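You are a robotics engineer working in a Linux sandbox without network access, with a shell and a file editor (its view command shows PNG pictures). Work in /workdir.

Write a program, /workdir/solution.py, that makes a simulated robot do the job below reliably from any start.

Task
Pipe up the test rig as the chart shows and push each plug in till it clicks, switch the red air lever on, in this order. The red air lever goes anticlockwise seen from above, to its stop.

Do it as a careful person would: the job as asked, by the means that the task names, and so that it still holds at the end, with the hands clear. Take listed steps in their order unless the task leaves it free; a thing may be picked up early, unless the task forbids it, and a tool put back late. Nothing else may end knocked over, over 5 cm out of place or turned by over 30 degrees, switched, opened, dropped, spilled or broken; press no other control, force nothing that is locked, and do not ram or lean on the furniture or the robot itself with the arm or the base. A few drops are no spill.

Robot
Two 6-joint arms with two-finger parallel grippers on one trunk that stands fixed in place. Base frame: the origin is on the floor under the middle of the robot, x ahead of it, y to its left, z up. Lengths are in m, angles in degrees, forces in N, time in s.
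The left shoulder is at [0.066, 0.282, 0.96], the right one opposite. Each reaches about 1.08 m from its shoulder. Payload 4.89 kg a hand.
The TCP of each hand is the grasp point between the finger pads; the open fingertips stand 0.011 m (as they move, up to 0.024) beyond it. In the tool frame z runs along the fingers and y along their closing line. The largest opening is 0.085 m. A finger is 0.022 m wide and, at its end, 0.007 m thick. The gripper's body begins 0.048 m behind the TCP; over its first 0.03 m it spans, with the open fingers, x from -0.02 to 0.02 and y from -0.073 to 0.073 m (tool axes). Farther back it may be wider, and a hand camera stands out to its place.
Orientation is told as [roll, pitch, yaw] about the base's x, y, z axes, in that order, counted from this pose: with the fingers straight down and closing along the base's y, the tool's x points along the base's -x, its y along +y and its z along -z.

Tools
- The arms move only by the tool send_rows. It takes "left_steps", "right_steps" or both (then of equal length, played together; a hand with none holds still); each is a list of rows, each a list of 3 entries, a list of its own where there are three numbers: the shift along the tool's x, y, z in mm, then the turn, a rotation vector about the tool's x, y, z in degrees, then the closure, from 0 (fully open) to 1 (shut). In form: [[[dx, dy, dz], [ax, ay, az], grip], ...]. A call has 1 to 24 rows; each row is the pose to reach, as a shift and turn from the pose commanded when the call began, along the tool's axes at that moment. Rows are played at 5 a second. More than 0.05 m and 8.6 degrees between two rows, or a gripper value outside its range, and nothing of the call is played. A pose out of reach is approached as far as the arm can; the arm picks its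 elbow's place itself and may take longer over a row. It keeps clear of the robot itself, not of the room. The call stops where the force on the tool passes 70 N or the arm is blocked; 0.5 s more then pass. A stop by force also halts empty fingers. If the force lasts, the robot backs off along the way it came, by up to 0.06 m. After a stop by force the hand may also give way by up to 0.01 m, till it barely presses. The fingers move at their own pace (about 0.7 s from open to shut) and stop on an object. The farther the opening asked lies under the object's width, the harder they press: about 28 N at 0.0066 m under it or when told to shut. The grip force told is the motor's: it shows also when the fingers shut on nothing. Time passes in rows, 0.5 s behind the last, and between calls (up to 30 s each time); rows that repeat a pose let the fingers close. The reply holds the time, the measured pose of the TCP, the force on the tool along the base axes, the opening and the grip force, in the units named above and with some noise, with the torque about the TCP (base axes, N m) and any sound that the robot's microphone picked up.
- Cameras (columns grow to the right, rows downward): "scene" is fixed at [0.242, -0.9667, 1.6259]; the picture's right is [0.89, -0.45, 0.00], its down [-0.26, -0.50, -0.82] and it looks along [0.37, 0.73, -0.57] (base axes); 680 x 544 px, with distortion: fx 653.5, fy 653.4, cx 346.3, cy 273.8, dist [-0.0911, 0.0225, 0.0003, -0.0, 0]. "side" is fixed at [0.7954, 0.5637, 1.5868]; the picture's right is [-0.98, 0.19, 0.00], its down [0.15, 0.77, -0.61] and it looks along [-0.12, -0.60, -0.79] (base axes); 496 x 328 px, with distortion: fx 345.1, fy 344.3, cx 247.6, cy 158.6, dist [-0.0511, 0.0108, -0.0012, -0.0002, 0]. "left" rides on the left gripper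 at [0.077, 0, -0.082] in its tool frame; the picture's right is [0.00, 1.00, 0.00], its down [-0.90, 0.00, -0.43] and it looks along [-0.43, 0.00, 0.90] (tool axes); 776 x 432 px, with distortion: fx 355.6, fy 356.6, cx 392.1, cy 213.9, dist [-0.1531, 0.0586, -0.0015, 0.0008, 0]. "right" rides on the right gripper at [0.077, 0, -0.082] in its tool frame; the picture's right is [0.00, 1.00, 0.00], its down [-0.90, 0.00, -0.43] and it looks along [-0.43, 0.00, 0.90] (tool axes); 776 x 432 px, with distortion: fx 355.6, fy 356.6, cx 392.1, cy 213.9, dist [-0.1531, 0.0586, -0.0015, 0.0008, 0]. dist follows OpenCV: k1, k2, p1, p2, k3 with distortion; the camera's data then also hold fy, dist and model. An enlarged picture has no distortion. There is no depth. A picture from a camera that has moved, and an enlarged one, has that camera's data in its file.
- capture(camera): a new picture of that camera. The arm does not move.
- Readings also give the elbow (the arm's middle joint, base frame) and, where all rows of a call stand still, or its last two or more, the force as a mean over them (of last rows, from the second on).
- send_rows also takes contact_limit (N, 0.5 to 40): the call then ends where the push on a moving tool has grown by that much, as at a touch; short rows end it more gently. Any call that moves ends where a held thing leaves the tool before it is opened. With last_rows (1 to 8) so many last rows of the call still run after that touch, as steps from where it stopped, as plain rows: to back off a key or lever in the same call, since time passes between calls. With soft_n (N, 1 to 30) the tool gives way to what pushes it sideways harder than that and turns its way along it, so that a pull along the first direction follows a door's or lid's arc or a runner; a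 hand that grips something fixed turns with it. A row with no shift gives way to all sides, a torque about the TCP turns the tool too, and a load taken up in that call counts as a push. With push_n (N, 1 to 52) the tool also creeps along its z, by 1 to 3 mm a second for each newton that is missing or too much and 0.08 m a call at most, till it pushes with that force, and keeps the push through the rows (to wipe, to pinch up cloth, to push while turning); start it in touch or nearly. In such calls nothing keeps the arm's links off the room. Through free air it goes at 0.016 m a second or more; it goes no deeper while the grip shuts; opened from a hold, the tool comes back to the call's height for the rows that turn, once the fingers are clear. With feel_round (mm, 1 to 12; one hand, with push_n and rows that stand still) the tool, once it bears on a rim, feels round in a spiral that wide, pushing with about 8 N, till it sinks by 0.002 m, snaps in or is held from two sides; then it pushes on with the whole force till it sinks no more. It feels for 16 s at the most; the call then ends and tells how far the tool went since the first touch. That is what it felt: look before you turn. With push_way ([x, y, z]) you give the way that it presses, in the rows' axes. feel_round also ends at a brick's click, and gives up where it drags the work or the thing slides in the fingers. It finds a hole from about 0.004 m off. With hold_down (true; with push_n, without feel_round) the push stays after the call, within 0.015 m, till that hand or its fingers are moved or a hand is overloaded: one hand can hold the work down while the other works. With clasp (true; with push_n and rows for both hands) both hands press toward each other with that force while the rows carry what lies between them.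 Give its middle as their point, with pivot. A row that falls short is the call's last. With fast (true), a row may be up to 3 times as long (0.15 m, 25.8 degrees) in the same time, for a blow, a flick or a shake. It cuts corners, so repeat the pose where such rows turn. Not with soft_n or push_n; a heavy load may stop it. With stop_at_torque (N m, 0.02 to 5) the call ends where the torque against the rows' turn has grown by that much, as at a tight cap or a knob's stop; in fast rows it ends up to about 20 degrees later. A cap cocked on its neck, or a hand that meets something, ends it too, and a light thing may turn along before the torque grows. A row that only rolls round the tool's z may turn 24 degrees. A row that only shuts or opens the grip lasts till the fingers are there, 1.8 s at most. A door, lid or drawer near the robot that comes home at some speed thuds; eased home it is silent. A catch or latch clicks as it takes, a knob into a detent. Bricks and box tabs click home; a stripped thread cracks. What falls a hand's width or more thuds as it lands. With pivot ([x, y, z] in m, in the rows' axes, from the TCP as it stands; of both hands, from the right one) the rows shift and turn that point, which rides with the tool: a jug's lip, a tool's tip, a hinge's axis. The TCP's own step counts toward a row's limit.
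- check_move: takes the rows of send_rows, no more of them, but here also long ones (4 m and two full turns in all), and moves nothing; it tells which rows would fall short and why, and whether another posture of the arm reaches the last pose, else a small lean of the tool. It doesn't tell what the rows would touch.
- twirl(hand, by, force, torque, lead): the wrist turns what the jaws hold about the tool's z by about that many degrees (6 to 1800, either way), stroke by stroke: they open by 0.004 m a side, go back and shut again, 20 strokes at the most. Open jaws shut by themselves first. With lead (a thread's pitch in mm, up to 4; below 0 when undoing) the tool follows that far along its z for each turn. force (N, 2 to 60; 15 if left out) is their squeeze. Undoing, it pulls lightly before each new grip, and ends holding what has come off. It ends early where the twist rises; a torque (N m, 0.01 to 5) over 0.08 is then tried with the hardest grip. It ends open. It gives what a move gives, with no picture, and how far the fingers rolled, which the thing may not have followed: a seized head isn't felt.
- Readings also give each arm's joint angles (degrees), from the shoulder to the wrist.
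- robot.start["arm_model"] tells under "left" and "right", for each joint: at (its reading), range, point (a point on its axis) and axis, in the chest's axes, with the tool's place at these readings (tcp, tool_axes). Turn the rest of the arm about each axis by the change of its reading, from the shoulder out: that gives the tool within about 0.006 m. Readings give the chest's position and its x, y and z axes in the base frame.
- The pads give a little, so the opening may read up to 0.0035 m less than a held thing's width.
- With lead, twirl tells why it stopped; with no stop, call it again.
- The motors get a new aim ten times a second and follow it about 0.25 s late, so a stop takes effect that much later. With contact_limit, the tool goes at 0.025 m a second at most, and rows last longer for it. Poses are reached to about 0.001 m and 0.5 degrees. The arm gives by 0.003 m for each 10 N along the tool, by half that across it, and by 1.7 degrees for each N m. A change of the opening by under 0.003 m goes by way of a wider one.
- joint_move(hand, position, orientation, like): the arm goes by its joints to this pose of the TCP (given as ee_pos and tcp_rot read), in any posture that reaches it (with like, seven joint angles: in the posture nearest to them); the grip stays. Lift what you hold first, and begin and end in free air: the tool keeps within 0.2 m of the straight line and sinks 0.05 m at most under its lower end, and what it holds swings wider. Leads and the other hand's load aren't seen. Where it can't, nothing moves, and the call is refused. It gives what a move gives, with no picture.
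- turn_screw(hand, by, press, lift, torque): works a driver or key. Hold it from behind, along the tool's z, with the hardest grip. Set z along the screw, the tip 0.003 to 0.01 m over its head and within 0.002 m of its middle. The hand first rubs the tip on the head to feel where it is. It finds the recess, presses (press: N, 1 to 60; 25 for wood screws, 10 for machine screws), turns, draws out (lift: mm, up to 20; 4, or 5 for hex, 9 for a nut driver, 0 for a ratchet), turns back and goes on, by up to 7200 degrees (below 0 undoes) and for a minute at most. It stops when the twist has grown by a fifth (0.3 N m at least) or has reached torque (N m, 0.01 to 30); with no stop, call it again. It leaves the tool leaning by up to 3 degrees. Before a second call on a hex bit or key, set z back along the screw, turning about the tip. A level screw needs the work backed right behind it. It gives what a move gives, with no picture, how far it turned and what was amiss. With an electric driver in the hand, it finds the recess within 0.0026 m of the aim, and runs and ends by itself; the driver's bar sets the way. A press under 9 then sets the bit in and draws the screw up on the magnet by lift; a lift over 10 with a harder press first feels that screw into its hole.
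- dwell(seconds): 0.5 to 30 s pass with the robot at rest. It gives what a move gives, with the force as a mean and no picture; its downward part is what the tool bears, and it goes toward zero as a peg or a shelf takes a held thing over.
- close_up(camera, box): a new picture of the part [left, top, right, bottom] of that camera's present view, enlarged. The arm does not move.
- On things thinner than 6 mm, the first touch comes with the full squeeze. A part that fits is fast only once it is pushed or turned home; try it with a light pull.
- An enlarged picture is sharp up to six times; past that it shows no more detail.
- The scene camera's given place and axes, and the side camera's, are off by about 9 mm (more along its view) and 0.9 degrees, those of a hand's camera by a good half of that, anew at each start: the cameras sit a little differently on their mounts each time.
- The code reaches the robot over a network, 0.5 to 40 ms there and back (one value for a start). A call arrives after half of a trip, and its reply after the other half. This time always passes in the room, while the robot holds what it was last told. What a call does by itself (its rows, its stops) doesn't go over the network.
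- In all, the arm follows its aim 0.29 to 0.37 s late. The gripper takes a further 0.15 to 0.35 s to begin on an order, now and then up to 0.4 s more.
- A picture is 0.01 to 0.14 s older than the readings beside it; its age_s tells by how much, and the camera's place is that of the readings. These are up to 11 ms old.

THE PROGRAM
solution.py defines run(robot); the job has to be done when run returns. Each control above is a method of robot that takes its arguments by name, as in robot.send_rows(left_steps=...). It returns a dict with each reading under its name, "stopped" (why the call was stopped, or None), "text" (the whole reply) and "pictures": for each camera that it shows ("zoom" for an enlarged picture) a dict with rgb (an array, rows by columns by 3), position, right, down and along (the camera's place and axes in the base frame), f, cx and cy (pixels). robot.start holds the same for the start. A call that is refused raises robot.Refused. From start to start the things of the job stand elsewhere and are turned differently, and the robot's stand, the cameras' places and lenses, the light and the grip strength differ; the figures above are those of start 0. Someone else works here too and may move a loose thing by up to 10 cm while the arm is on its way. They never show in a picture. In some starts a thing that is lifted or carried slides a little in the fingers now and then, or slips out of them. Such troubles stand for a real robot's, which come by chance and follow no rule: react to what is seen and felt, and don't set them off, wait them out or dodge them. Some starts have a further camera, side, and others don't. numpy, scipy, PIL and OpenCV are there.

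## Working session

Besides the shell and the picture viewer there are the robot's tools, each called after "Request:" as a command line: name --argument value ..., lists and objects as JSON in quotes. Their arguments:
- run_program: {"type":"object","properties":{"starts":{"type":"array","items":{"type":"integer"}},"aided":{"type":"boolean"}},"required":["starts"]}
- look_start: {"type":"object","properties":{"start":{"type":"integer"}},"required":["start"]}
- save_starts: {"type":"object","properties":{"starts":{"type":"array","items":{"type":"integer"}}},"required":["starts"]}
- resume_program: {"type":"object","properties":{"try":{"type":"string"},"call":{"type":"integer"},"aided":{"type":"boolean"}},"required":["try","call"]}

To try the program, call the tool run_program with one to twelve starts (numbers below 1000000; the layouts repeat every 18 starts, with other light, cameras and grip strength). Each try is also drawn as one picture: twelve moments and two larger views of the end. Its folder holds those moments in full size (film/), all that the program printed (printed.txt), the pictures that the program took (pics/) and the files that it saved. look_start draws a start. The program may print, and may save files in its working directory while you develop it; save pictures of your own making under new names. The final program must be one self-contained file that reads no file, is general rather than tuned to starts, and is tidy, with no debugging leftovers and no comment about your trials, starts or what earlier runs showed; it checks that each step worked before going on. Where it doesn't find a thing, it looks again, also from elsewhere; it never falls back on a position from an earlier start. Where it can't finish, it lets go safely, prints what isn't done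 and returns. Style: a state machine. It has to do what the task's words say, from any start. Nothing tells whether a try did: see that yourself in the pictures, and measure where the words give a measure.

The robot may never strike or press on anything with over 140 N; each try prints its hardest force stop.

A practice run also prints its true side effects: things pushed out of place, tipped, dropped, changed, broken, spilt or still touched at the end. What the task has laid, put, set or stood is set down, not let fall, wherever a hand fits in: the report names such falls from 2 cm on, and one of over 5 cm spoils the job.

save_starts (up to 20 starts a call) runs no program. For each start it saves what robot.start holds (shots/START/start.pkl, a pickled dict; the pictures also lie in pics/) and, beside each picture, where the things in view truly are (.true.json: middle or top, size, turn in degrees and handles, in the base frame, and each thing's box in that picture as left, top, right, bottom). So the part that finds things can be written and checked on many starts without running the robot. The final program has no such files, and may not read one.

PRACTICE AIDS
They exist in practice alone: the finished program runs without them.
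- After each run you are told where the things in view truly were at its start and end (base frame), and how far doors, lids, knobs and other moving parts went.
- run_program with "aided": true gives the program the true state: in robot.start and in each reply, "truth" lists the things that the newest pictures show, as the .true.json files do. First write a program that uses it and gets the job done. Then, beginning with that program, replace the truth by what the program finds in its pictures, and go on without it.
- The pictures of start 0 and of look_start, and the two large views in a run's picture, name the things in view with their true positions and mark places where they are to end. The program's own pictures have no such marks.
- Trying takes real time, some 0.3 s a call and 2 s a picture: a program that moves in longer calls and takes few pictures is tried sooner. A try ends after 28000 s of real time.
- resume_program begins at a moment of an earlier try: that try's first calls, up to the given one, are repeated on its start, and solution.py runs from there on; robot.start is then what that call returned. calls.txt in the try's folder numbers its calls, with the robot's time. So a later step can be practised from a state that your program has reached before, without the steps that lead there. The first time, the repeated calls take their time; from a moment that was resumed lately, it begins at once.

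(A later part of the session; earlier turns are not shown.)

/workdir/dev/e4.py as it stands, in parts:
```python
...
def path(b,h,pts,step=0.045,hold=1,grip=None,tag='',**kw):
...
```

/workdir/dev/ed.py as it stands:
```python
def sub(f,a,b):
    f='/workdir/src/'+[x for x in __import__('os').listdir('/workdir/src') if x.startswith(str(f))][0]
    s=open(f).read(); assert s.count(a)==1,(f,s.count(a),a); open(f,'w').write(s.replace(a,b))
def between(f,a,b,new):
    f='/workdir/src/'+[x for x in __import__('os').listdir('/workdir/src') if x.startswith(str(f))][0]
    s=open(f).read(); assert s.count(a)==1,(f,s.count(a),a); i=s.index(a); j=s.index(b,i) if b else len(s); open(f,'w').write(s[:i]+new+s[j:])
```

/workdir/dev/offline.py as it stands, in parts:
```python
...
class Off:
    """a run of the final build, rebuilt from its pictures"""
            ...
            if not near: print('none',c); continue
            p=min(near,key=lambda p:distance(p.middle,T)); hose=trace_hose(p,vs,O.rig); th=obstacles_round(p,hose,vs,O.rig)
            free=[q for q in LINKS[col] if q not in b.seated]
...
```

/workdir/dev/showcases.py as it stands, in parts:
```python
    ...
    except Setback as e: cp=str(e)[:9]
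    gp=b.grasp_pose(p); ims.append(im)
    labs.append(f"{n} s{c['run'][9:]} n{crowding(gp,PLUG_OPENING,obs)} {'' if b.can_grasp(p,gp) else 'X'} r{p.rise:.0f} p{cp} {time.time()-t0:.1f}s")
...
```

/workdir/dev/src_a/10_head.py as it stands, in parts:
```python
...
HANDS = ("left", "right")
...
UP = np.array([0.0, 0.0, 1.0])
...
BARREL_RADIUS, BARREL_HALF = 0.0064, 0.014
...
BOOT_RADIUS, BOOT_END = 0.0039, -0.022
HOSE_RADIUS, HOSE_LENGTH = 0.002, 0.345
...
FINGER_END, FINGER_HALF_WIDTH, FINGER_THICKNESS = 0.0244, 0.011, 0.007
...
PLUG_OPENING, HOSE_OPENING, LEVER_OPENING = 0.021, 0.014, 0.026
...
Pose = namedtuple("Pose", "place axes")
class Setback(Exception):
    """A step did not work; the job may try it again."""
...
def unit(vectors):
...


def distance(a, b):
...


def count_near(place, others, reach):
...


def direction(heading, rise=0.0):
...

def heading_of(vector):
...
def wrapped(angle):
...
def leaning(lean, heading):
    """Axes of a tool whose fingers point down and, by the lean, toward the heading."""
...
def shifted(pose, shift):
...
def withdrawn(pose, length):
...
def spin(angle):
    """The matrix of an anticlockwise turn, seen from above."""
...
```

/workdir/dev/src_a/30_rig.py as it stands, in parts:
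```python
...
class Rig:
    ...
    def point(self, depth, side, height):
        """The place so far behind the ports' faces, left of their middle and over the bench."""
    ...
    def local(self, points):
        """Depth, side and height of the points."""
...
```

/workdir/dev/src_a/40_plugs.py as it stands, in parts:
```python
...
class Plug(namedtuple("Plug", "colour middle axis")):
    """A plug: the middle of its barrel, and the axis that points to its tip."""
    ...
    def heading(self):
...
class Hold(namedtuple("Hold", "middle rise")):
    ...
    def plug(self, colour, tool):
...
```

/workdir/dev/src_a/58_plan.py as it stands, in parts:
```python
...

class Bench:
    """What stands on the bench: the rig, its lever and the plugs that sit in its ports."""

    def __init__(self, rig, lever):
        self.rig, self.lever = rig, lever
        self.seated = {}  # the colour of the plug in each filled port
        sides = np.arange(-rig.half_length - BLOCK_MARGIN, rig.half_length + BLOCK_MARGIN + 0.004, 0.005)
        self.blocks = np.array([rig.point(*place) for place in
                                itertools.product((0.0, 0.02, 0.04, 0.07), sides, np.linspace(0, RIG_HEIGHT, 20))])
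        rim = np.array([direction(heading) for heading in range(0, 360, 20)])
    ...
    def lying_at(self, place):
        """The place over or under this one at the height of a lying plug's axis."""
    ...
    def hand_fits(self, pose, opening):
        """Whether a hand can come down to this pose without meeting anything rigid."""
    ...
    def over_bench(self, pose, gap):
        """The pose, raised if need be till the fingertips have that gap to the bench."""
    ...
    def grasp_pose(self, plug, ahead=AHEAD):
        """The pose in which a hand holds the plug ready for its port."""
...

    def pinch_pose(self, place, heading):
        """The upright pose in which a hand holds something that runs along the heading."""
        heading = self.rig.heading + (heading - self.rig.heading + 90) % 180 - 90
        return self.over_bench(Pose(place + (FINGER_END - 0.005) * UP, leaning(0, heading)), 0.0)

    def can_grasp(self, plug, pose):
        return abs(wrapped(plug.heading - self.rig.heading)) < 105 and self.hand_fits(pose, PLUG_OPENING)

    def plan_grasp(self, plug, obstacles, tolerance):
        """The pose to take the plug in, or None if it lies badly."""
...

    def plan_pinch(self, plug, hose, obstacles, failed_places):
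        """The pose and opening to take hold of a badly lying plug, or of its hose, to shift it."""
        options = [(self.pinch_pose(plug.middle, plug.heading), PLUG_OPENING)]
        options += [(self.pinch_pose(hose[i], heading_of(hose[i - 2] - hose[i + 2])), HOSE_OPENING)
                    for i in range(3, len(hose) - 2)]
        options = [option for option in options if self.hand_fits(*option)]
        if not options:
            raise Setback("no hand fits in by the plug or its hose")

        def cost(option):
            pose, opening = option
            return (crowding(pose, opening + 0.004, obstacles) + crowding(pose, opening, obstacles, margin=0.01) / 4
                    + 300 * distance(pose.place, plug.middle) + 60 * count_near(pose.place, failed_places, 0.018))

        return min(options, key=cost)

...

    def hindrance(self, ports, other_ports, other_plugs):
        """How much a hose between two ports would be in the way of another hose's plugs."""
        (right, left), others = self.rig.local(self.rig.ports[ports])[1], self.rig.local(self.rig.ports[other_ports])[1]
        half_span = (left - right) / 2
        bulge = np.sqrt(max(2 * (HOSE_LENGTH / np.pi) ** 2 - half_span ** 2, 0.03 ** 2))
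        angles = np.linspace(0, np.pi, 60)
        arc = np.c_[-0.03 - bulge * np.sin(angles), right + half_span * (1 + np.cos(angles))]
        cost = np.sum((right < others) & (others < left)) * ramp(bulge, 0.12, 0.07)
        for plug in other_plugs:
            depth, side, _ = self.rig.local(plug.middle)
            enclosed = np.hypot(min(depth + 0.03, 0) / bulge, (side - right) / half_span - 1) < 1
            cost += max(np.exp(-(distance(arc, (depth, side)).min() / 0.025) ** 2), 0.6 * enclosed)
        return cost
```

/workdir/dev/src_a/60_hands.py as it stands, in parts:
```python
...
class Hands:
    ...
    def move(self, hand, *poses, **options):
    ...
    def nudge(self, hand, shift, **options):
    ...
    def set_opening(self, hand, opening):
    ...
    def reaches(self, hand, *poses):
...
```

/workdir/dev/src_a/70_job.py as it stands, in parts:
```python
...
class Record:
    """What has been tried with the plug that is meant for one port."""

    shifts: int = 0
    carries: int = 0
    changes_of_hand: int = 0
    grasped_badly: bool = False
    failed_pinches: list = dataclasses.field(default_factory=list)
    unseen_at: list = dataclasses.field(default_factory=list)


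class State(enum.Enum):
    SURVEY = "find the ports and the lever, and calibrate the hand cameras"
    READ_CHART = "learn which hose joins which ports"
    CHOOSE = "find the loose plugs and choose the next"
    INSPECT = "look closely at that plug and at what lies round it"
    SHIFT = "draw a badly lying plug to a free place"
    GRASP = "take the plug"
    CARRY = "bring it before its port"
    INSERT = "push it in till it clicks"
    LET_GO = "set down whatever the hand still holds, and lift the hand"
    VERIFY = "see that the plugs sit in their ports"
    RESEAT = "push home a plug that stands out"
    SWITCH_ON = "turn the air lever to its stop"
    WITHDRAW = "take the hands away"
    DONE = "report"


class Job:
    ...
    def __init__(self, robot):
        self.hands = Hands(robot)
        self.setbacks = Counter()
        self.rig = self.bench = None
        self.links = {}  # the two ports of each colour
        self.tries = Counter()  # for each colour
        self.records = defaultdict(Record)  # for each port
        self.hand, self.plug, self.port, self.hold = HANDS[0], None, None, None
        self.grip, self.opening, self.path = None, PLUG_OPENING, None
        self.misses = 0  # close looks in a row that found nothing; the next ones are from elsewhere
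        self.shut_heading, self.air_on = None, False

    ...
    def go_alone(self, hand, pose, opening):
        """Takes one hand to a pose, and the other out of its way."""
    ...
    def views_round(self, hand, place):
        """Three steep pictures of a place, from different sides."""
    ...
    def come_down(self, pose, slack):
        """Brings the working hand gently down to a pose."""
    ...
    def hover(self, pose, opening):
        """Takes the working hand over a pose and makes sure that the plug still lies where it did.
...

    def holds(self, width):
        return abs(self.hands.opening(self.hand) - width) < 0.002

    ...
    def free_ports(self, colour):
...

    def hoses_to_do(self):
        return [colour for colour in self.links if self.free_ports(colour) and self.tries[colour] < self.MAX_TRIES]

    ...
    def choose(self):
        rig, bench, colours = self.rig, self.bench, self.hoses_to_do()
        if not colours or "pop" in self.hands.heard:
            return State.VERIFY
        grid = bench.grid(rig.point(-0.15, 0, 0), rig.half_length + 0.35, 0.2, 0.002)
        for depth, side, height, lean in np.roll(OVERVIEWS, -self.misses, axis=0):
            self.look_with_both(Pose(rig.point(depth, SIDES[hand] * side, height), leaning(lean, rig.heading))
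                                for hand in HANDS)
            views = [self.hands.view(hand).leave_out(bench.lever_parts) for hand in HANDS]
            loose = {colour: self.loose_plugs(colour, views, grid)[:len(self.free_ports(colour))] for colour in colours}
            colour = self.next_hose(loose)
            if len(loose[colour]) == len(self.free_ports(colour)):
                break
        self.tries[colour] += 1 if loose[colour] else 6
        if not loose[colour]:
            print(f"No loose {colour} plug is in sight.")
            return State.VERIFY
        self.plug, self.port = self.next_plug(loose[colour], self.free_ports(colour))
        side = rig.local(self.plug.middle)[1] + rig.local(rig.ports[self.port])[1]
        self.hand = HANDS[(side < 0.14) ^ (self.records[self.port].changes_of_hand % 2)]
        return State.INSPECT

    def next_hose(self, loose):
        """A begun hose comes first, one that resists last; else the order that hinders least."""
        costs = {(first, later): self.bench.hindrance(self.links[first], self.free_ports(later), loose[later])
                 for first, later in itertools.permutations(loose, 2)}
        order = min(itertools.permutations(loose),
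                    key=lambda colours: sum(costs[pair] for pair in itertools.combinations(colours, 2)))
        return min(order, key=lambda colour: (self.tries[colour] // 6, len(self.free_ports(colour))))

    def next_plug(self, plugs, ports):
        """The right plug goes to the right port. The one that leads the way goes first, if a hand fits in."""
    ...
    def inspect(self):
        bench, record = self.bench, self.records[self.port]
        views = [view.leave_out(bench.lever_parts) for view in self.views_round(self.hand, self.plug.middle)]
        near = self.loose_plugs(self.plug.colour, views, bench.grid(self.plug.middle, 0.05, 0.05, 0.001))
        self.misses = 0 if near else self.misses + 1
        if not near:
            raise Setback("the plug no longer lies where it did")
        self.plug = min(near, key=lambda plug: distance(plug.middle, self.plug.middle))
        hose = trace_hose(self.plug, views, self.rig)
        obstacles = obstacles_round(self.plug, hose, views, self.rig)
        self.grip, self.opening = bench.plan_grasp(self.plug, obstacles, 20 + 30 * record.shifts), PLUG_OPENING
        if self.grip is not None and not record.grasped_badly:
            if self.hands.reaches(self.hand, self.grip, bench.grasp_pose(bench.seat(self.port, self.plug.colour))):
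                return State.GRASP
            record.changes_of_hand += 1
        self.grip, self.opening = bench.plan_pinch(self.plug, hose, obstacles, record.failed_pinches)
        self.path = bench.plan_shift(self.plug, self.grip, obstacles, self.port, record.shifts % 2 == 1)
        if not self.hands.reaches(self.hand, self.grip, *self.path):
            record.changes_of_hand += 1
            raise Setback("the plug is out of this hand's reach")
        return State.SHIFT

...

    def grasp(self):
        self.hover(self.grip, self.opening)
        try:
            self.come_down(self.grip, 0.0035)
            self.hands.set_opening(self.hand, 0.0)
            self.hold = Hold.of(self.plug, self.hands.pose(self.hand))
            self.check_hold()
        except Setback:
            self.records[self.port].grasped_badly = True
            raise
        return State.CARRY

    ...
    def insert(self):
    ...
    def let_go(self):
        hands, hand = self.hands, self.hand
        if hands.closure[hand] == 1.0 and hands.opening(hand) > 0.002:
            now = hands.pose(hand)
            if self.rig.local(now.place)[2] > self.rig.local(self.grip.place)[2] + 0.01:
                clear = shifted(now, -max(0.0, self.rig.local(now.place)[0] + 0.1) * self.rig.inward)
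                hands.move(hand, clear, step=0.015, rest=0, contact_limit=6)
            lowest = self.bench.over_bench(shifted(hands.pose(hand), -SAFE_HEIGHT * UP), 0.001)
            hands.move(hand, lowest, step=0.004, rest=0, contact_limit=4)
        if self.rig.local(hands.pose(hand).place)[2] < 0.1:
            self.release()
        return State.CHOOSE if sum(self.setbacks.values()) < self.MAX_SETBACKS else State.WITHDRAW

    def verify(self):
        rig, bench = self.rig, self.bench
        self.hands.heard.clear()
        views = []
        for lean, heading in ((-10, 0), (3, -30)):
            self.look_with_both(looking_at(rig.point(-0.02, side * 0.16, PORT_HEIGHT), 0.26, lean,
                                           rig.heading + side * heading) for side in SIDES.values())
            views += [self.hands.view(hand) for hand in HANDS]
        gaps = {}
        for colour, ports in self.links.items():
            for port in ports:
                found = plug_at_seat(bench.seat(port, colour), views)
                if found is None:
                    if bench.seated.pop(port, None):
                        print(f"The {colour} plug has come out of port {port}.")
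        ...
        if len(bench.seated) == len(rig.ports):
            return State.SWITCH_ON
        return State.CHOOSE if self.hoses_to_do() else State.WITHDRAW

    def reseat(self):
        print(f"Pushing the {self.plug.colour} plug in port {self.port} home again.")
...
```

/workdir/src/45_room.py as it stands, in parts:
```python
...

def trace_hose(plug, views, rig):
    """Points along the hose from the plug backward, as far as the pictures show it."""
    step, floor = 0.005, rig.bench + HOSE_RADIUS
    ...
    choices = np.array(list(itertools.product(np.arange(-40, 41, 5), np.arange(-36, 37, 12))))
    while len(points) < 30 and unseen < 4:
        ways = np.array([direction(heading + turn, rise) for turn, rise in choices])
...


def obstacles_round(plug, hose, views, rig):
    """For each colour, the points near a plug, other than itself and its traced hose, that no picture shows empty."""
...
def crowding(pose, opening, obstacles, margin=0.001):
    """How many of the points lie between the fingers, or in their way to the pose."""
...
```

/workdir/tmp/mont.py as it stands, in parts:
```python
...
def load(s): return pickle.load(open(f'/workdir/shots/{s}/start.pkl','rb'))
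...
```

View /workdir/tmp/s1.png

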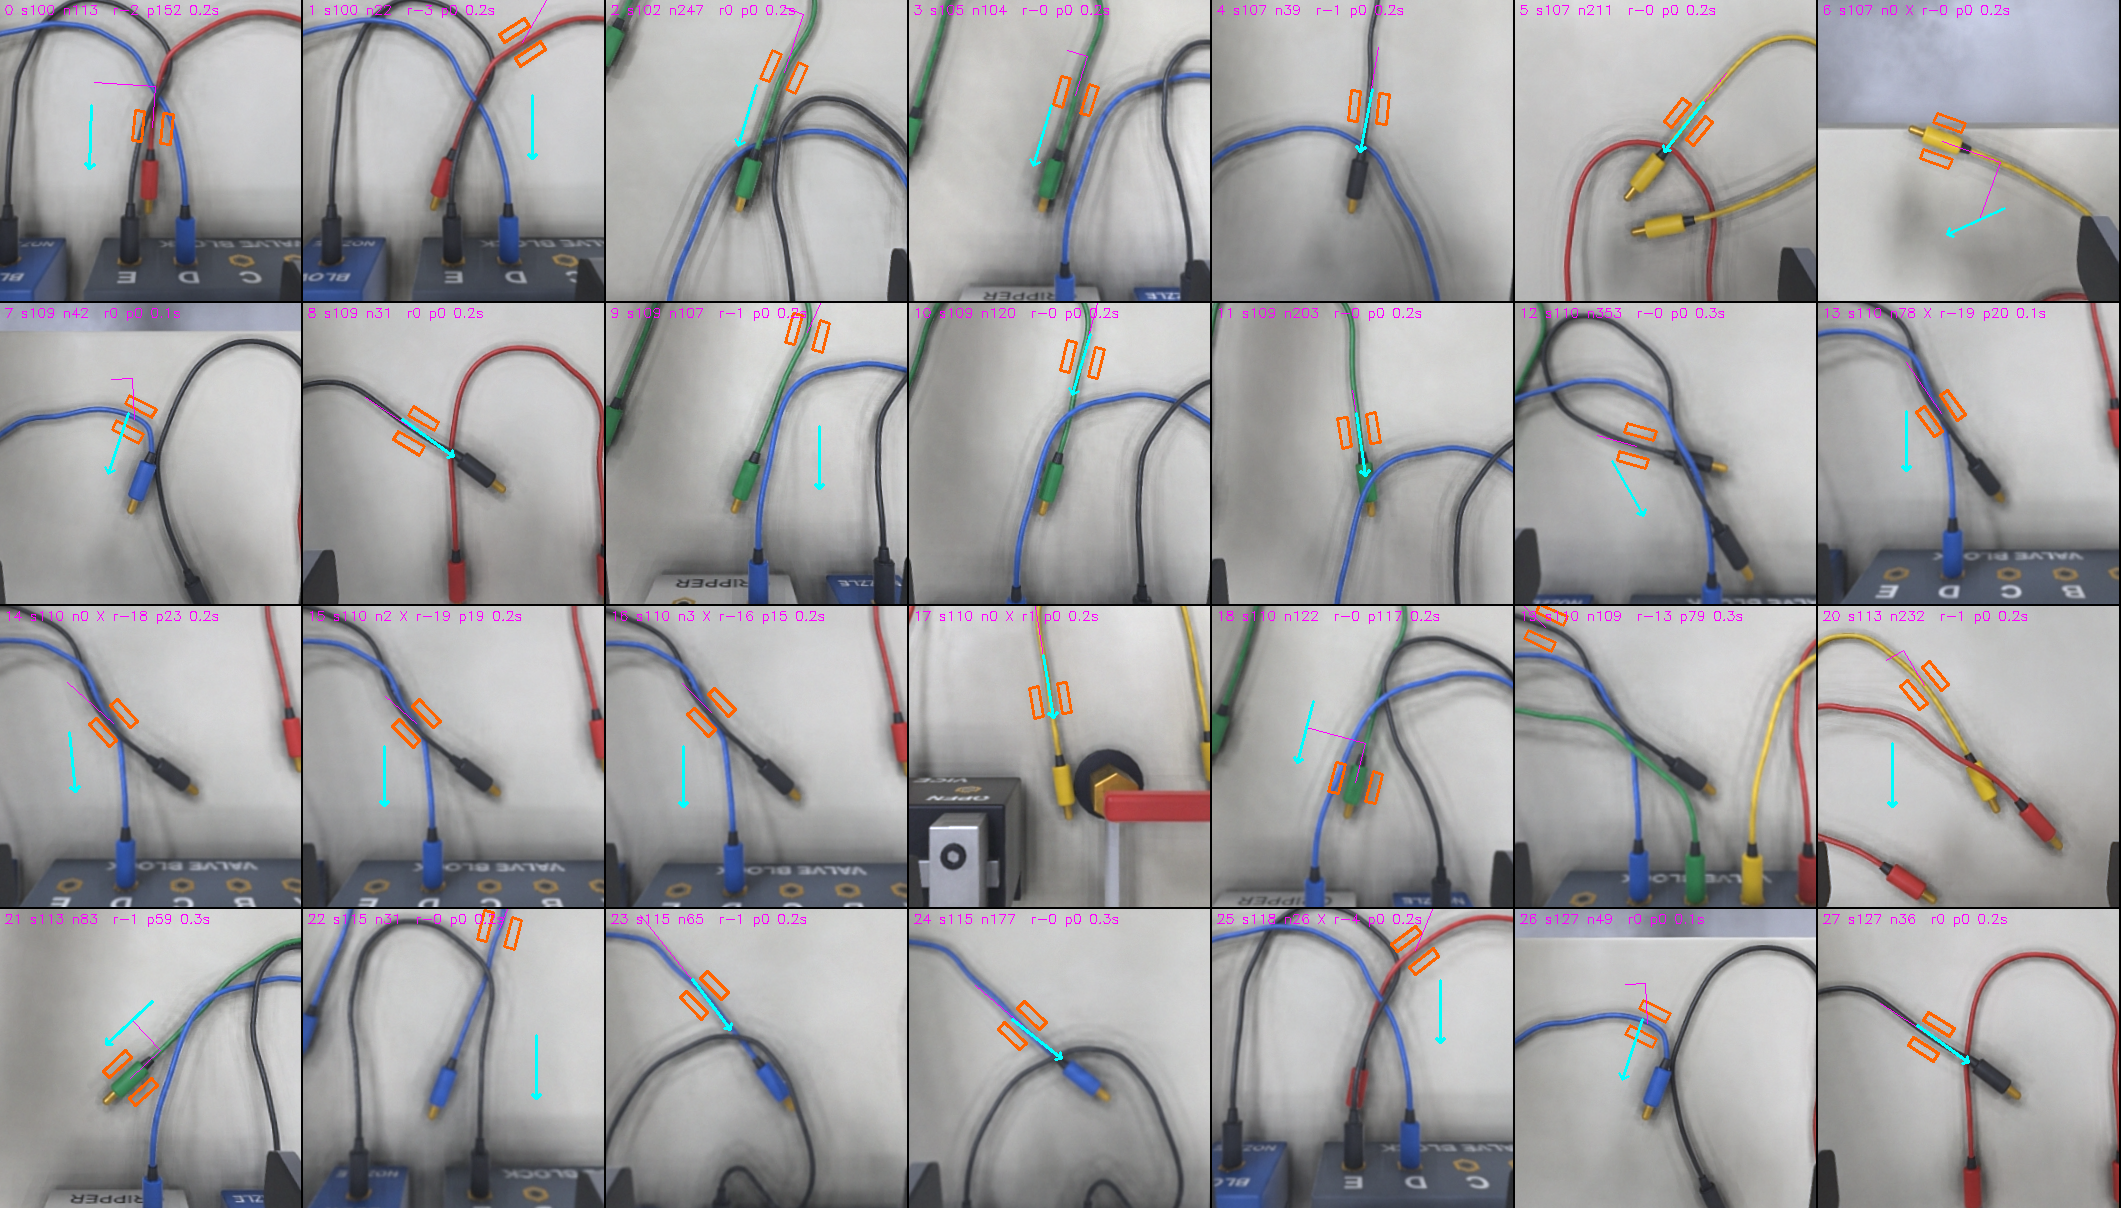

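View /workdir/tmp/s2.png

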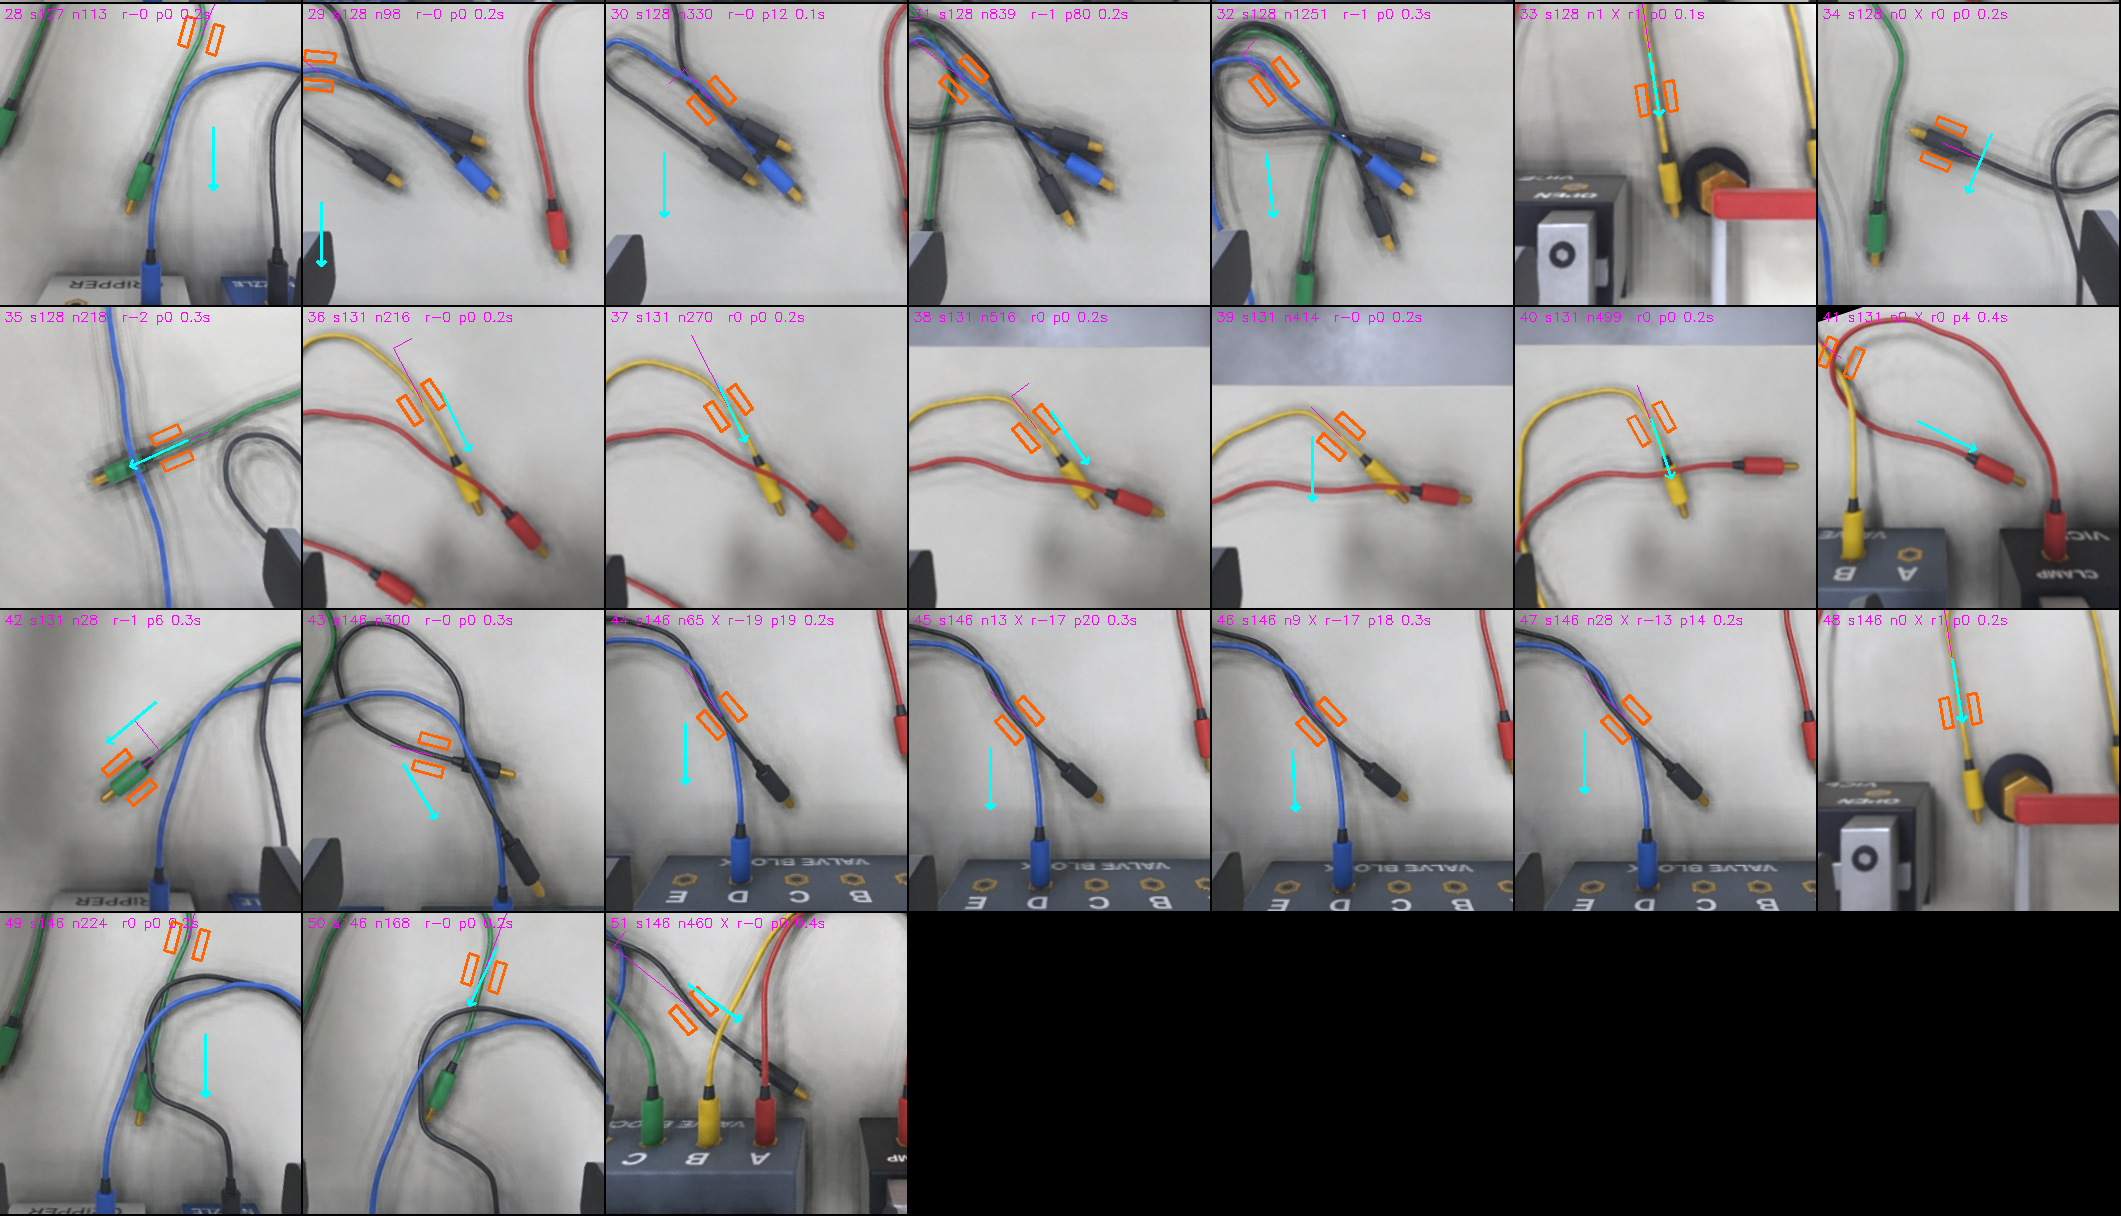

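```bash
cd /workdir && python - <<'E'
import sys; sys.path.insert(0,'dev')
from ed import *
# ---- room
sub(45,'''def trace_hose(plug, views, rig):
    """Points along the hose from the plug backward, as far as the pictures show it."""''',
'''def trace_hose(plug, views, rig, length):
    """Points along the hose from the plug backward, for that length or as far as the pictures show it."""''')
sub(45,"while len(points) < 30 and unseen < 4:","while len(points) * step < length and unseen < 4:")
# ---- plan
sub(58,'''class Bench:
''','''Pinch = namedtuple("Pinch", "pose opening drawback")  # a way to take hold of a plug or a hose to shift it


class Bench:
''')
between(58,"    def pinch_pose(self","    def can_grasp(",'''    def pinch_pose(self, place, heading, lean=0.0):
        """The pose in which a hand holds something that runs along the heading."""
        axes = leaning(lean, self.rig.heading + (heading - self.rig.heading + 90) % 180 - 90)
        return self.over_bench(Pose(place - (FINGER_END - 0.005) * axes[:, 2], axes), 0.0)

''')
between(58,"    def plan_pinch(self","    def hindrance(",'''    def plug_pinches(self, plug):
        return [Pinch(self.pinch_pose(plug.point(along), plug.heading, lean), PLUG_OPENING, 6 + 700 * along + lean / 8)
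                for along, lean in itertools.product((0.0, 0.01, 0.018), (0, 25))]

    def hose_pinches(self, hose):
        """The nearer to the first point of the hose, the better."""
        return [Pinch(self.pinch_pose(hose[i], heading_of(hose[i - 2] - hose[i + 2])), HOSE_OPENING, 8 + 1.5 * i)
                for i in range(3, len(hose) - 2)]

    def best_pinch(self, pinches, obstacles, failed_places):
        def cost(pinch):
            pose, opening, drawback = pinch
            return (crowding(pose, opening + 0.004, obstacles) + crowding(pose, opening, obstacles, margin=0.01) / 4
                    + drawback + 60 * count_near(pose.place, failed_places, 0.018))

        pinches = [pinch for pinch in pinches if self.hand_fits(pinch.pose, pinch.opening)]
        if not pinches:
            raise Setback("no hand fits in by the plug or its hose")
        return min(pinches, key=cost)

    def plan_shift(self, plug, pinch, obstacles, port, sideways):
        """The poses through which a hand takes the plug to a free place. By its hose it is only drawn backward."""
        by_hose = pinch.opening == HOSE_OPENING
        lifted = shifted(pinch.pose, (0.005 if by_hose else 0.014) * UP)
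        backward = unit((lifted.place - plug.point(0.01) if by_hose else -plug.axis) * [1, 1, 0])
        backs = np.arange(0.0 if by_hose else -0.06, 0.11, 0.015)
        off_heading = wrapped(self.rig.heading - plug.heading)
        turns = {0.0, float(np.clip(off_heading, -45, 45)), float(np.clip(off_heading, -90, 90))}
        plans = []
        for turn, back, aside in itertools.product(turns, backs, np.linspace(-0.06, 0.06, 9)):
            drawn = shifted(lifted, back * backward)
            end = Pose(drawn.place + aside * np.cross(UP, backward), spin(turn) @ lifted.axes)
            middle = end.place + spin(turn) @ (plug.middle - lifted.place)
            laid = Plug(plug.colour, self.lying_at(middle), direction(plug.heading + turn))
            grasp = self.grasp_pose(laid)
            depth = self.rig.local(middle)[0]
            cost = (crowding(grasp, PLUG_OPENING + 0.016, obstacles) / 4 + 100 * (abs(back) + 2 * abs(aside))
                    + 30 * ((back if by_hose else np.hypot(back, aside)) < 0.03)
                    + 30 * (sideways and abs(aside) < 0.04)
                    + 300 * max(0.0, depth + 0.07) + 1000 * max(0.0, -0.24 - depth)
                    + abs(turn) / 15 + max(0.0, abs(off_heading - turn) - 60) / 2
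                    + 20 * distance(middle, self.rig.ports[port]) + 40 * (not self.can_grasp(laid, grasp)))
            if not by_hose:
                halfways = [Pose((drawn.place + pose.place) / 2, drawn.axes) for pose in (lifted, end)]
                cost += sum(crowding(pose, pinch.opening, obstacles) for pose in (*halfways, drawn, end)) / 12
            plans.append((cost, drawn, end))
        for _, *poses in sorted(plans, key=lambda plan: plan[0]):
            if all(self.hand_fits(pose, PLUG_OPENING) for pose in poses):
                return [lifted, *poses]
        raise Setback("there is no room to shift the plug")

    def plan_haul(self, seat, pinch, port):
        """The poses through which a hand swings a hose round its seated plug, toward the rig and the other port."""
        boot, lifted = seat.point(BOOT_END), shifted(pinch.pose, 0.025 * UP)
        side = np.sign((self.rig.ports[port] - boot) @ self.rig.along)
        way = self.rig.heading + 180 - 60 * side
        place = boot + 0.65 * distance(boot[:2], lifted.place[:2]) * direction(way)
        turn = np.clip(wrapped(way - heading_of(lifted.place - boot)), -60, 60)
        end = Pose(np.array([*place[:2], lifted.place[2]]), spin(turn) @ lifted.axes)
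        if not self.hand_fits(end, pinch.opening):
            raise Setback("there is no room to draw it in")
        return [lifted, end]

''')
# ---- job
sub(70,'''    grasped_badly: bool = False
''','''    grasped_badly: bool = False
    has_waited: bool = False  # for a hose that was in its way
''')
sub(70,'''    GRASP = "take the plug"
''','''    HAUL = "draw in a hose whose loose plug is out of sight"
    GRASP = "take the plug"
''')
sub(70,'''        self.records = defaultdict(Record)  # for each port
''','''        self.records = defaultdict(Record)  # for each port
        self.in_the_way = self.out_of_sight = None  # the colours of such hoses
''')
sub(70,'''    def holds(self, width):
''','''    def take_pinch(self, pinch, path):
        """Makes a pinch and the path from it the working hand's next move, if the hand reaches them."""
        self.grip, self.opening, self.path = pinch.pose, pinch.opening, path
        if not self.hands.reaches(self.hand, self.grip, *path):
            self.records[self.port].changes_of_hand += 1
            raise Setback("it is out of this hand's reach")

    def drag(self):
        """Brings the working hand down to its pinch, shuts it and takes it along its path."""
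        record = self.records[self.port]
        try:
            self.come_down(self.grip, 0.004)
            self.hands.nudge(self.hand, 0.0005 * UP, rest=0)
            self.hands.set_opening(self.hand, 0.0)
            if not self.holds(2 * (BARREL_RADIUS if self.opening == PLUG_OPENING else HOSE_RADIUS) - 0.0005):
                raise Setback("the fingers missed it")
            record.shifts += 1
            if not self.hands.move(self.hand, *self.path, step=0.01, rest=0, contact_limit=5):
                raise Setback("it did not come all the way")
        except Setback:
            record.failed_pinches.append(self.grip.place)
            raise

    def holds(self, width):
''')
sub(70,'''    def hoses_to_do(self):''','''    def hand_between(self, place):
        """The hand that best reaches both the place and the port that is to be filled."""
        side = self.rig.local(place)[1] + self.rig.local(self.rig.ports[self.port])[1]
        return HANDS[(side < 0.14) ^ (self.records[self.port].changes_of_hand % 2)]

    def hoses_to_do(self):''')
sub(70,'''        self.tries[colour] += 1 if loose[colour] else 6
        if not loose[colour]:
            print(f"No loose {colour} plug is in sight.")
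            return State.VERIFY
        self.plug, self.port = self.next_plug(loose[colour], self.free_ports(colour))
        side = rig.local(self.plug.middle)[1] + rig.local(rig.ports[self.port])[1]
        self.hand = HANDS[(side < 0.14) ^ (self.records[self.port].changes_of_hand % 2)]
        return State.INSPECT
''','''        self.tries[colour] += 1 if loose[colour] else 4
        self.out_of_sight = None if loose[colour] else colour
        if not loose[colour]:
            print(f"No loose {colour} plug is in sight.")
            return State.VERIFY
        self.plug, self.port = self.next_plug(loose[colour], self.free_ports(colour))
        self.hand = self.hand_between(self.plug.middle)
        return State.INSPECT
''')
sub(70,'''"""A begun hose comes first, one that resists last; else the order that hinders least."""''',
 '''"""A hose that is in the way or begun comes first, one that resists last; else the order that hinders least."""''')
sub(70,'''        return min(order, key=lambda colour: (self.tries[colour] // 6, len(self.free_ports(colour))))
''','''        return min(order, key=lambda colour: (self.tries[colour] // 6, colour != self.in_the_way,
                                              len(self.free_ports(colour))))
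''')
between(70,"        hose = trace_hose(self.plug, views, self.rig)","    def grasp(self):",'''        hose = trace_hose(self.plug, views, self.rig, 0.15)
        things = obstacles_round(self.plug, hose, views, self.rig)
        obstacles = np.vstack(list(things.values()))
        self.grip, self.opening = bench.plan_grasp(self.plug, obstacles, 20 + 30 * record.shifts), PLUG_OPENING
        if self.grip is not None and not record.grasped_badly:
            if self.hands.reaches(self.hand, self.grip, bench.grasp_pose(bench.seat(self.port, self.plug.colour))):
                return State.GRASP
            record.changes_of_hand += 1
        for colour in self.hoses_to_do() if record.shifts and not record.has_waited else ():
            if colour != self.plug.colour and crowding(bench.grasp_pose(self.plug), PLUG_OPENING, things[colour]) > 40:
                print(f"The {colour} hose is in the way of a {self.plug.colour} plug, so it comes first.")
                self.in_the_way, record.has_waited = colour, True
                return State.CHOOSE
        pinches = bench.plug_pinches(self.plug) + bench.hose_pinches(hose)
        pinch = bench.best_pinch(pinches, obstacles, record.failed_pinches)
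        self.take_pinch(pinch, bench.plan_shift(self.plug, pinch, obstacles, self.port, record.shifts % 2 == 1))
        return State.SHIFT

    def shift(self):
        print(f"Shifting a {self.plug.colour} plug to a free place.")
        self.hover(self.grip, self.opening)
        self.records[self.port].grasped_badly = False
        self.drag()
        return State.LET_GO

    def haul(self):
        bench, colour = self.bench, self.out_of_sight
        print(f"Following the {colour} hose from its seated plug to draw it in.")
        self.port, filled = sorted(self.links[colour], key=lambda port: port in bench.seated)
        seat = bench.seat(filled, colour)
        self.hand = self.hand_between(seat.middle)
        views = self.views_round(self.hand, bench.lying_at(seat.point(-0.16)))
        hose = trace_hose(seat, views, self.rig, 0.27)[::-1]
        if len(hose) < 10:
            raise Setback("the hose is not to be followed")
        things = obstacles_round(Plug(colour, hose[0], unit(hose[0] - hose[4])), hose, views, self.rig)
        obstacles = np.vstack(list(things.values()))
        pinch = bench.best_pinch(bench.hose_pinches(hose), obstacles, self.records[self.port].failed_pinches)
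        self.take_pinch(pinch, bench.plan_haul(seat, pinch, self.port))
        self.go_alone(self.hand, withdrawn(self.grip, 0.07), self.opening)
        self.drag()
        return State.LET_GO

''')
sub(70,"self.rig.local(self.grip.place)[2] + 0.01:","self.rig.local(self.grip.place)[2] + 0.018:")
sub(70,'''            return State.SWITCH_ON
        return State.CHOOSE if''','''            return State.SWITCH_ON
        if self.out_of_sight in self.hoses_to_do() and len(self.free_ports(self.out_of_sight)) == 1:
            return State.HAUL
        return State.CHOOSE if''')
E
sed -i 's/grip,op=b.plan_pinch(p,c\[.hose.\],obs,\[\]); path=b.plan_shift(p,grip,obs,c\[.port.\],False)/pi=b.best_pinch(b.plug_pinches(p)+b.hose_pinches(c["hose"]),obs,[]); grip,op=pi[:2]; path=b.plan_shift(p,pi,obs,c["port"],False)/' dev/showcases.py
sed -i 's/trace_hose(p,vs,O.rig)/trace_hose(p,vs,O.rig,0.15)/' dev/offline.py
sed -i 's/^    gp=b.grasp_pose(p); ims.append(im)/    if op!=PLUG_OPENING and len(sys.argv)>3: continue\n    gp=b.grasp_pose(p); ims.append(im)/' dev/showcases.py
python dev/showcases.py 0:52 6 plug
```

```text
(no output)
```

View /workdir/tmp/s.png

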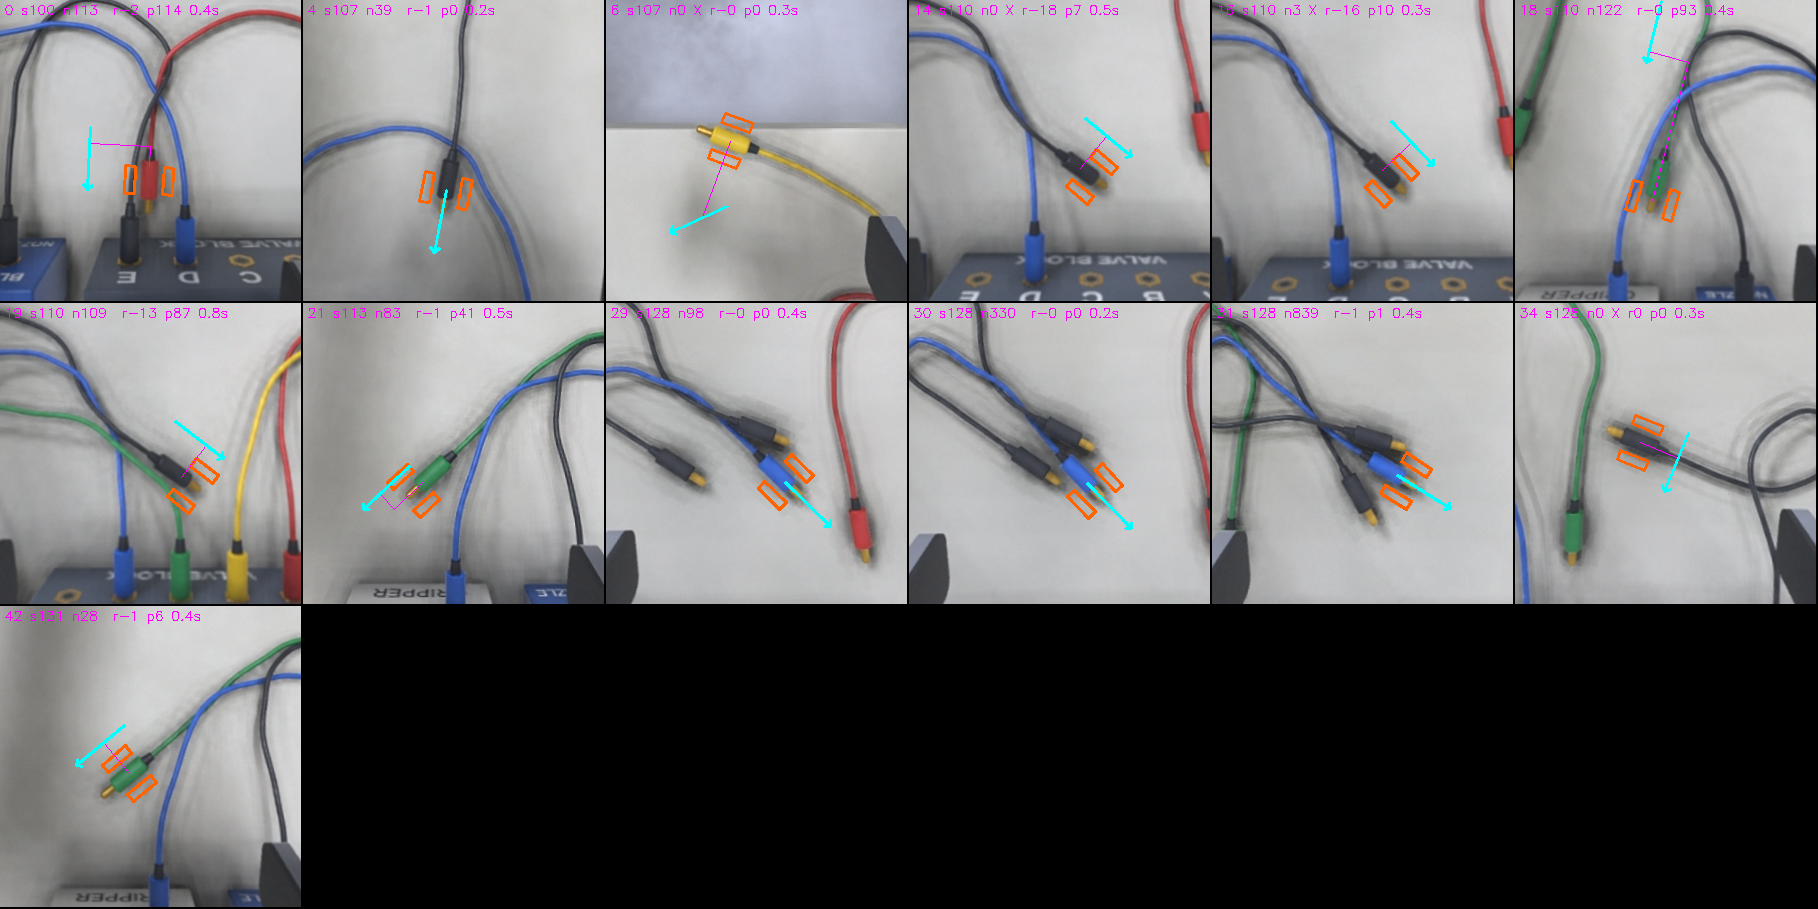

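```bash
cd /workdir && cat > dev/costs.py <<'E'
__name__='x'
exec(open('/workdir/dev/offline.py').read())
cases=sorted(sum((pickle.load(open(f,'rb')) for f in glob.glob('tmp/cases_011,012_*.pkl')),[]),key=lambda c:(c['run'],c['call']))
for n in map(int,sys.argv[1:]):
    c=cases[n]; O=Off(c['run']); b=Bench(O.rig,O.lever); b.seated=c['seated']; p=Plug(*c['plug']); obs=np.vstack(list(c['things'].values()))
    print(n,c['run'],c['call'],'local',np.round(O.rig.local(p.middle),3),'head',round(p.heading),'rise',round(p.rise))
    for nm,ps in (('plug',b.plug_pinches(p)),('hose',b.hose_pinches(c['hose'])[:10])):
        print('  ',nm,[(int(b.hand_fits(q.pose,q.opening)),crowding(q.pose,q.opening+0.004,obs),crowding(q.pose,q.opening,obs,0.01)//4,round(q.drawback)) for q in ps])
    print('   by colour',{k:crowding(b.plug_pinches(p)[1].pose,0.025,v) for k,v in c['things'].items()})
E
python dev/costs.py 13 15 44 45 47 32
```

```text
13 011_start110 139 local [-0.056  0.014  0.01 ] head 34 rise -19
   plug [(0, np.int64(85), np.int64(30), 6), (0, np.int64(108), np.int64(37), 9), (0, np.int64(95), np.int64(24), 13), (0, np.int64(92), np.int64(31), 16), (0, np.int64(87), np.int64(31), 19), (0, np.int64(81), np.int64(26), 22)]
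   hose [(1, np.int64(105), np.int64(35), 12), (1, np.int64(77), np.int64(30), 14), (1, np.int64(52), np.int64(27), 16), (1, np.int64(32), np.int64(21), 17), (1, np.int64(20), np.int64(22), 18), (1, np.int64(28), np.int64(20), 20), (1, np.int64(53), np.int64(23), 22), (1, np.int64(76), np.int64(27), 23), (1, np.int64(108), np.int64(39), 24), (1, np.int64(118), np.int64(45), 26)]
   by colour {'red': np.int64(0), 'yellow': np.int64(0), 'green': np.int64(0), 'blue': np.int64(108), 'black': np.int64(0)}
15 011_start110 181 local [-0.065  0.02   0.01 ] head 49 rise -19
   plug [(0, np.int64(3), np.int64(5), 6), (1, np.int64(51), np.int64(19), 9), (0, np.int64(0), np.int64(0), 13), (0, np.int64(17), np.int64(11), 16), (0, np.int64(4), np.int64(7), 19), (0, np.int64(1), np.int64(4), 22)]
   hose [(1, np.int64(98), np.int64(24), 12), (1, np.int64(70), np.int64(26), 14), (1, np.int64(46), np.int64(27), 16), (1, np.int64(30), np.int64(23), 17), (1, np.int64(19), np.int64(19), 18), (1, np.int64(37), np.int64(23), 20), (1, np.int64(62), np.int64(23), 22), (1, np.int64(91), np.int64(35), 23), (1, np.int64(104), np.int64(40), 24), (1, np.int64(136), np.int64(53), 26)]
   by colour {'red': np.int64(0), 'yellow': np.int64(0), 'green': np.int64(0), 'blue': np.int64(51), 'black': np.int64(0)}
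44 012_start146 142 local [-0.057  0.015  0.01 ] head 37 rise -19
   plug [(0, np.int64(70), np.int64(25), 6), (1, np.int64(101), np.int64(34), 9), (0, np.int64(52), np.int64(25), 13), (0, np.int64(79), np.int64(26), 16), (0, np.int64(65), np.int64(58), 19), (0, np.int64(59), np.int64(22), 22)]
   hose [(1, np.int64(113), np.int64(39), 12), (1, np.int64(84), np.int64(32), 14), (1, np.int64(59), np.int64(27), 16), (1, np.int64(37), np.int64(22), 17), (1, np.int64(23), np.int64(22), 18), (1, np.int64(19), np.int64(19), 20), (1, np.int64(34), np.int64(20), 22), (1, np.int64(57), np.int64(23), 23), (1, np.int64(90), np.int64(34), 24), (1, np.int64(106), np.int64(38), 26)]
   by colour {'red': np.int64(0), 'yellow': np.int64(0), 'green': np.int64(0), 'blue': np.int64(101), 'black': np.int64(0)}
45 012_start146 163 local [-0.061  0.02   0.009] head 45 rise -17
   plug [(0, np.int64(11), np.int64(9), 6), (1, np.int64(66), np.int64(24), 9), (0, np.int64(2), np.int64(8), 13), (0, np.int64(28), np.int64(15), 16), (0, np.int64(36), np.int64(31), 19), (0, np.int64(5), np.int64(6), 22)]
   hose [(1, np.int64(114), np.int64(32), 12), (1, np.int64(89), np.int64(32), 14), (1, np.int64(66), np.int64(29), 16), (1, np.int64(43), np.int64(25), 17), (1, np.int64(23), np.int64(22), 18), (1, np.int64(20), np.int64(18), 20), (1, np.int64(42), np.int64(21), 22), (1, np.int64(57), np.int64(23), 23), (1, np.int64(89), np.int64(35), 24), (1, np.int64(105), np.int64(40), 26)]
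   by colour {'red': np.int64(0), 'yellow': np.int64(0), 'green': np.int64(0), 'blue': np.int64(66), 'black': np.int64(0)}
47 012_start146 203 local [-0.062  0.018  0.009] head 43 rise -13
   plug [(0, np.int64(20), np.int64(13), 6), (1, np.int64(72), np.int64(24), 9), (0, np.int64(4), np.int64(7), 13), (0, np.int64(38), np.int64(16), 16), (0, np.int64(31), np.int64(25), 19), (0, np.int64(10), np.int64(9), 22)]
   hose [(1, np.int64(128), np.int64(40), 12), (1, np.int64(113), np.int64(39), 14), (1, np.int64(94), np.int64(34), 16), (1, np.int64(64), np.int64(28), 17), (1, np.int64(38), np.int64(24), 18), (1, np.int64(14), np.int64(23), 20), (1, np.int64(20), np.int64(18), 22), (1, np.int64(30), np.int64(16), 23), (1, np.int64(62), np.int64(22), 24), (1, np.int64(95), np.int64(34), 26)]
   by colour {'red': np.int64(0), 'yellow': np.int64(0), 'green': np.int64(0), 'blue': np.int64(72), 'black': np.int64(0)}
32 012_start128 127 local [-0.168 -0.118  0.007] head 52 rise -1
   plug [(1, np.int64(1044), np.int64(338), 6), (1, np.int64(1510), np.int64(435), 9), (1, np.int64(469), np.int64(190), 13), (1, np.int64(1004), np.int64(358), 16), (1, np.int64(157), np.int64(80), 19), (1, np.int64(464), np.int64(251), 22)]
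   hose [(1, np.int64(504), np.int64(271), 12), (1, np.int64(442), np.int64(259), 14), (1, np.int64(380), np.int64(214), 16), (1, np.int64(398), np.int64(175), 17), (1, np.int64(382), np.int64(143), 18), (1, np.int64(368), np.int64(126), 20), (1, np.int64(329), np.int64(106), 22), (1, np.int64(255), np.int64(89), 23), (1, np.int64(158), np.int64(73), 24), (1, np.int64(92), np.int64(51), 26)]
   by colour {'red': np.int64(0), 'yellow': np.int64(0), 'green': np.int64(0), 'blue': np.int64(0), 'black': np.int64(1510)}
```

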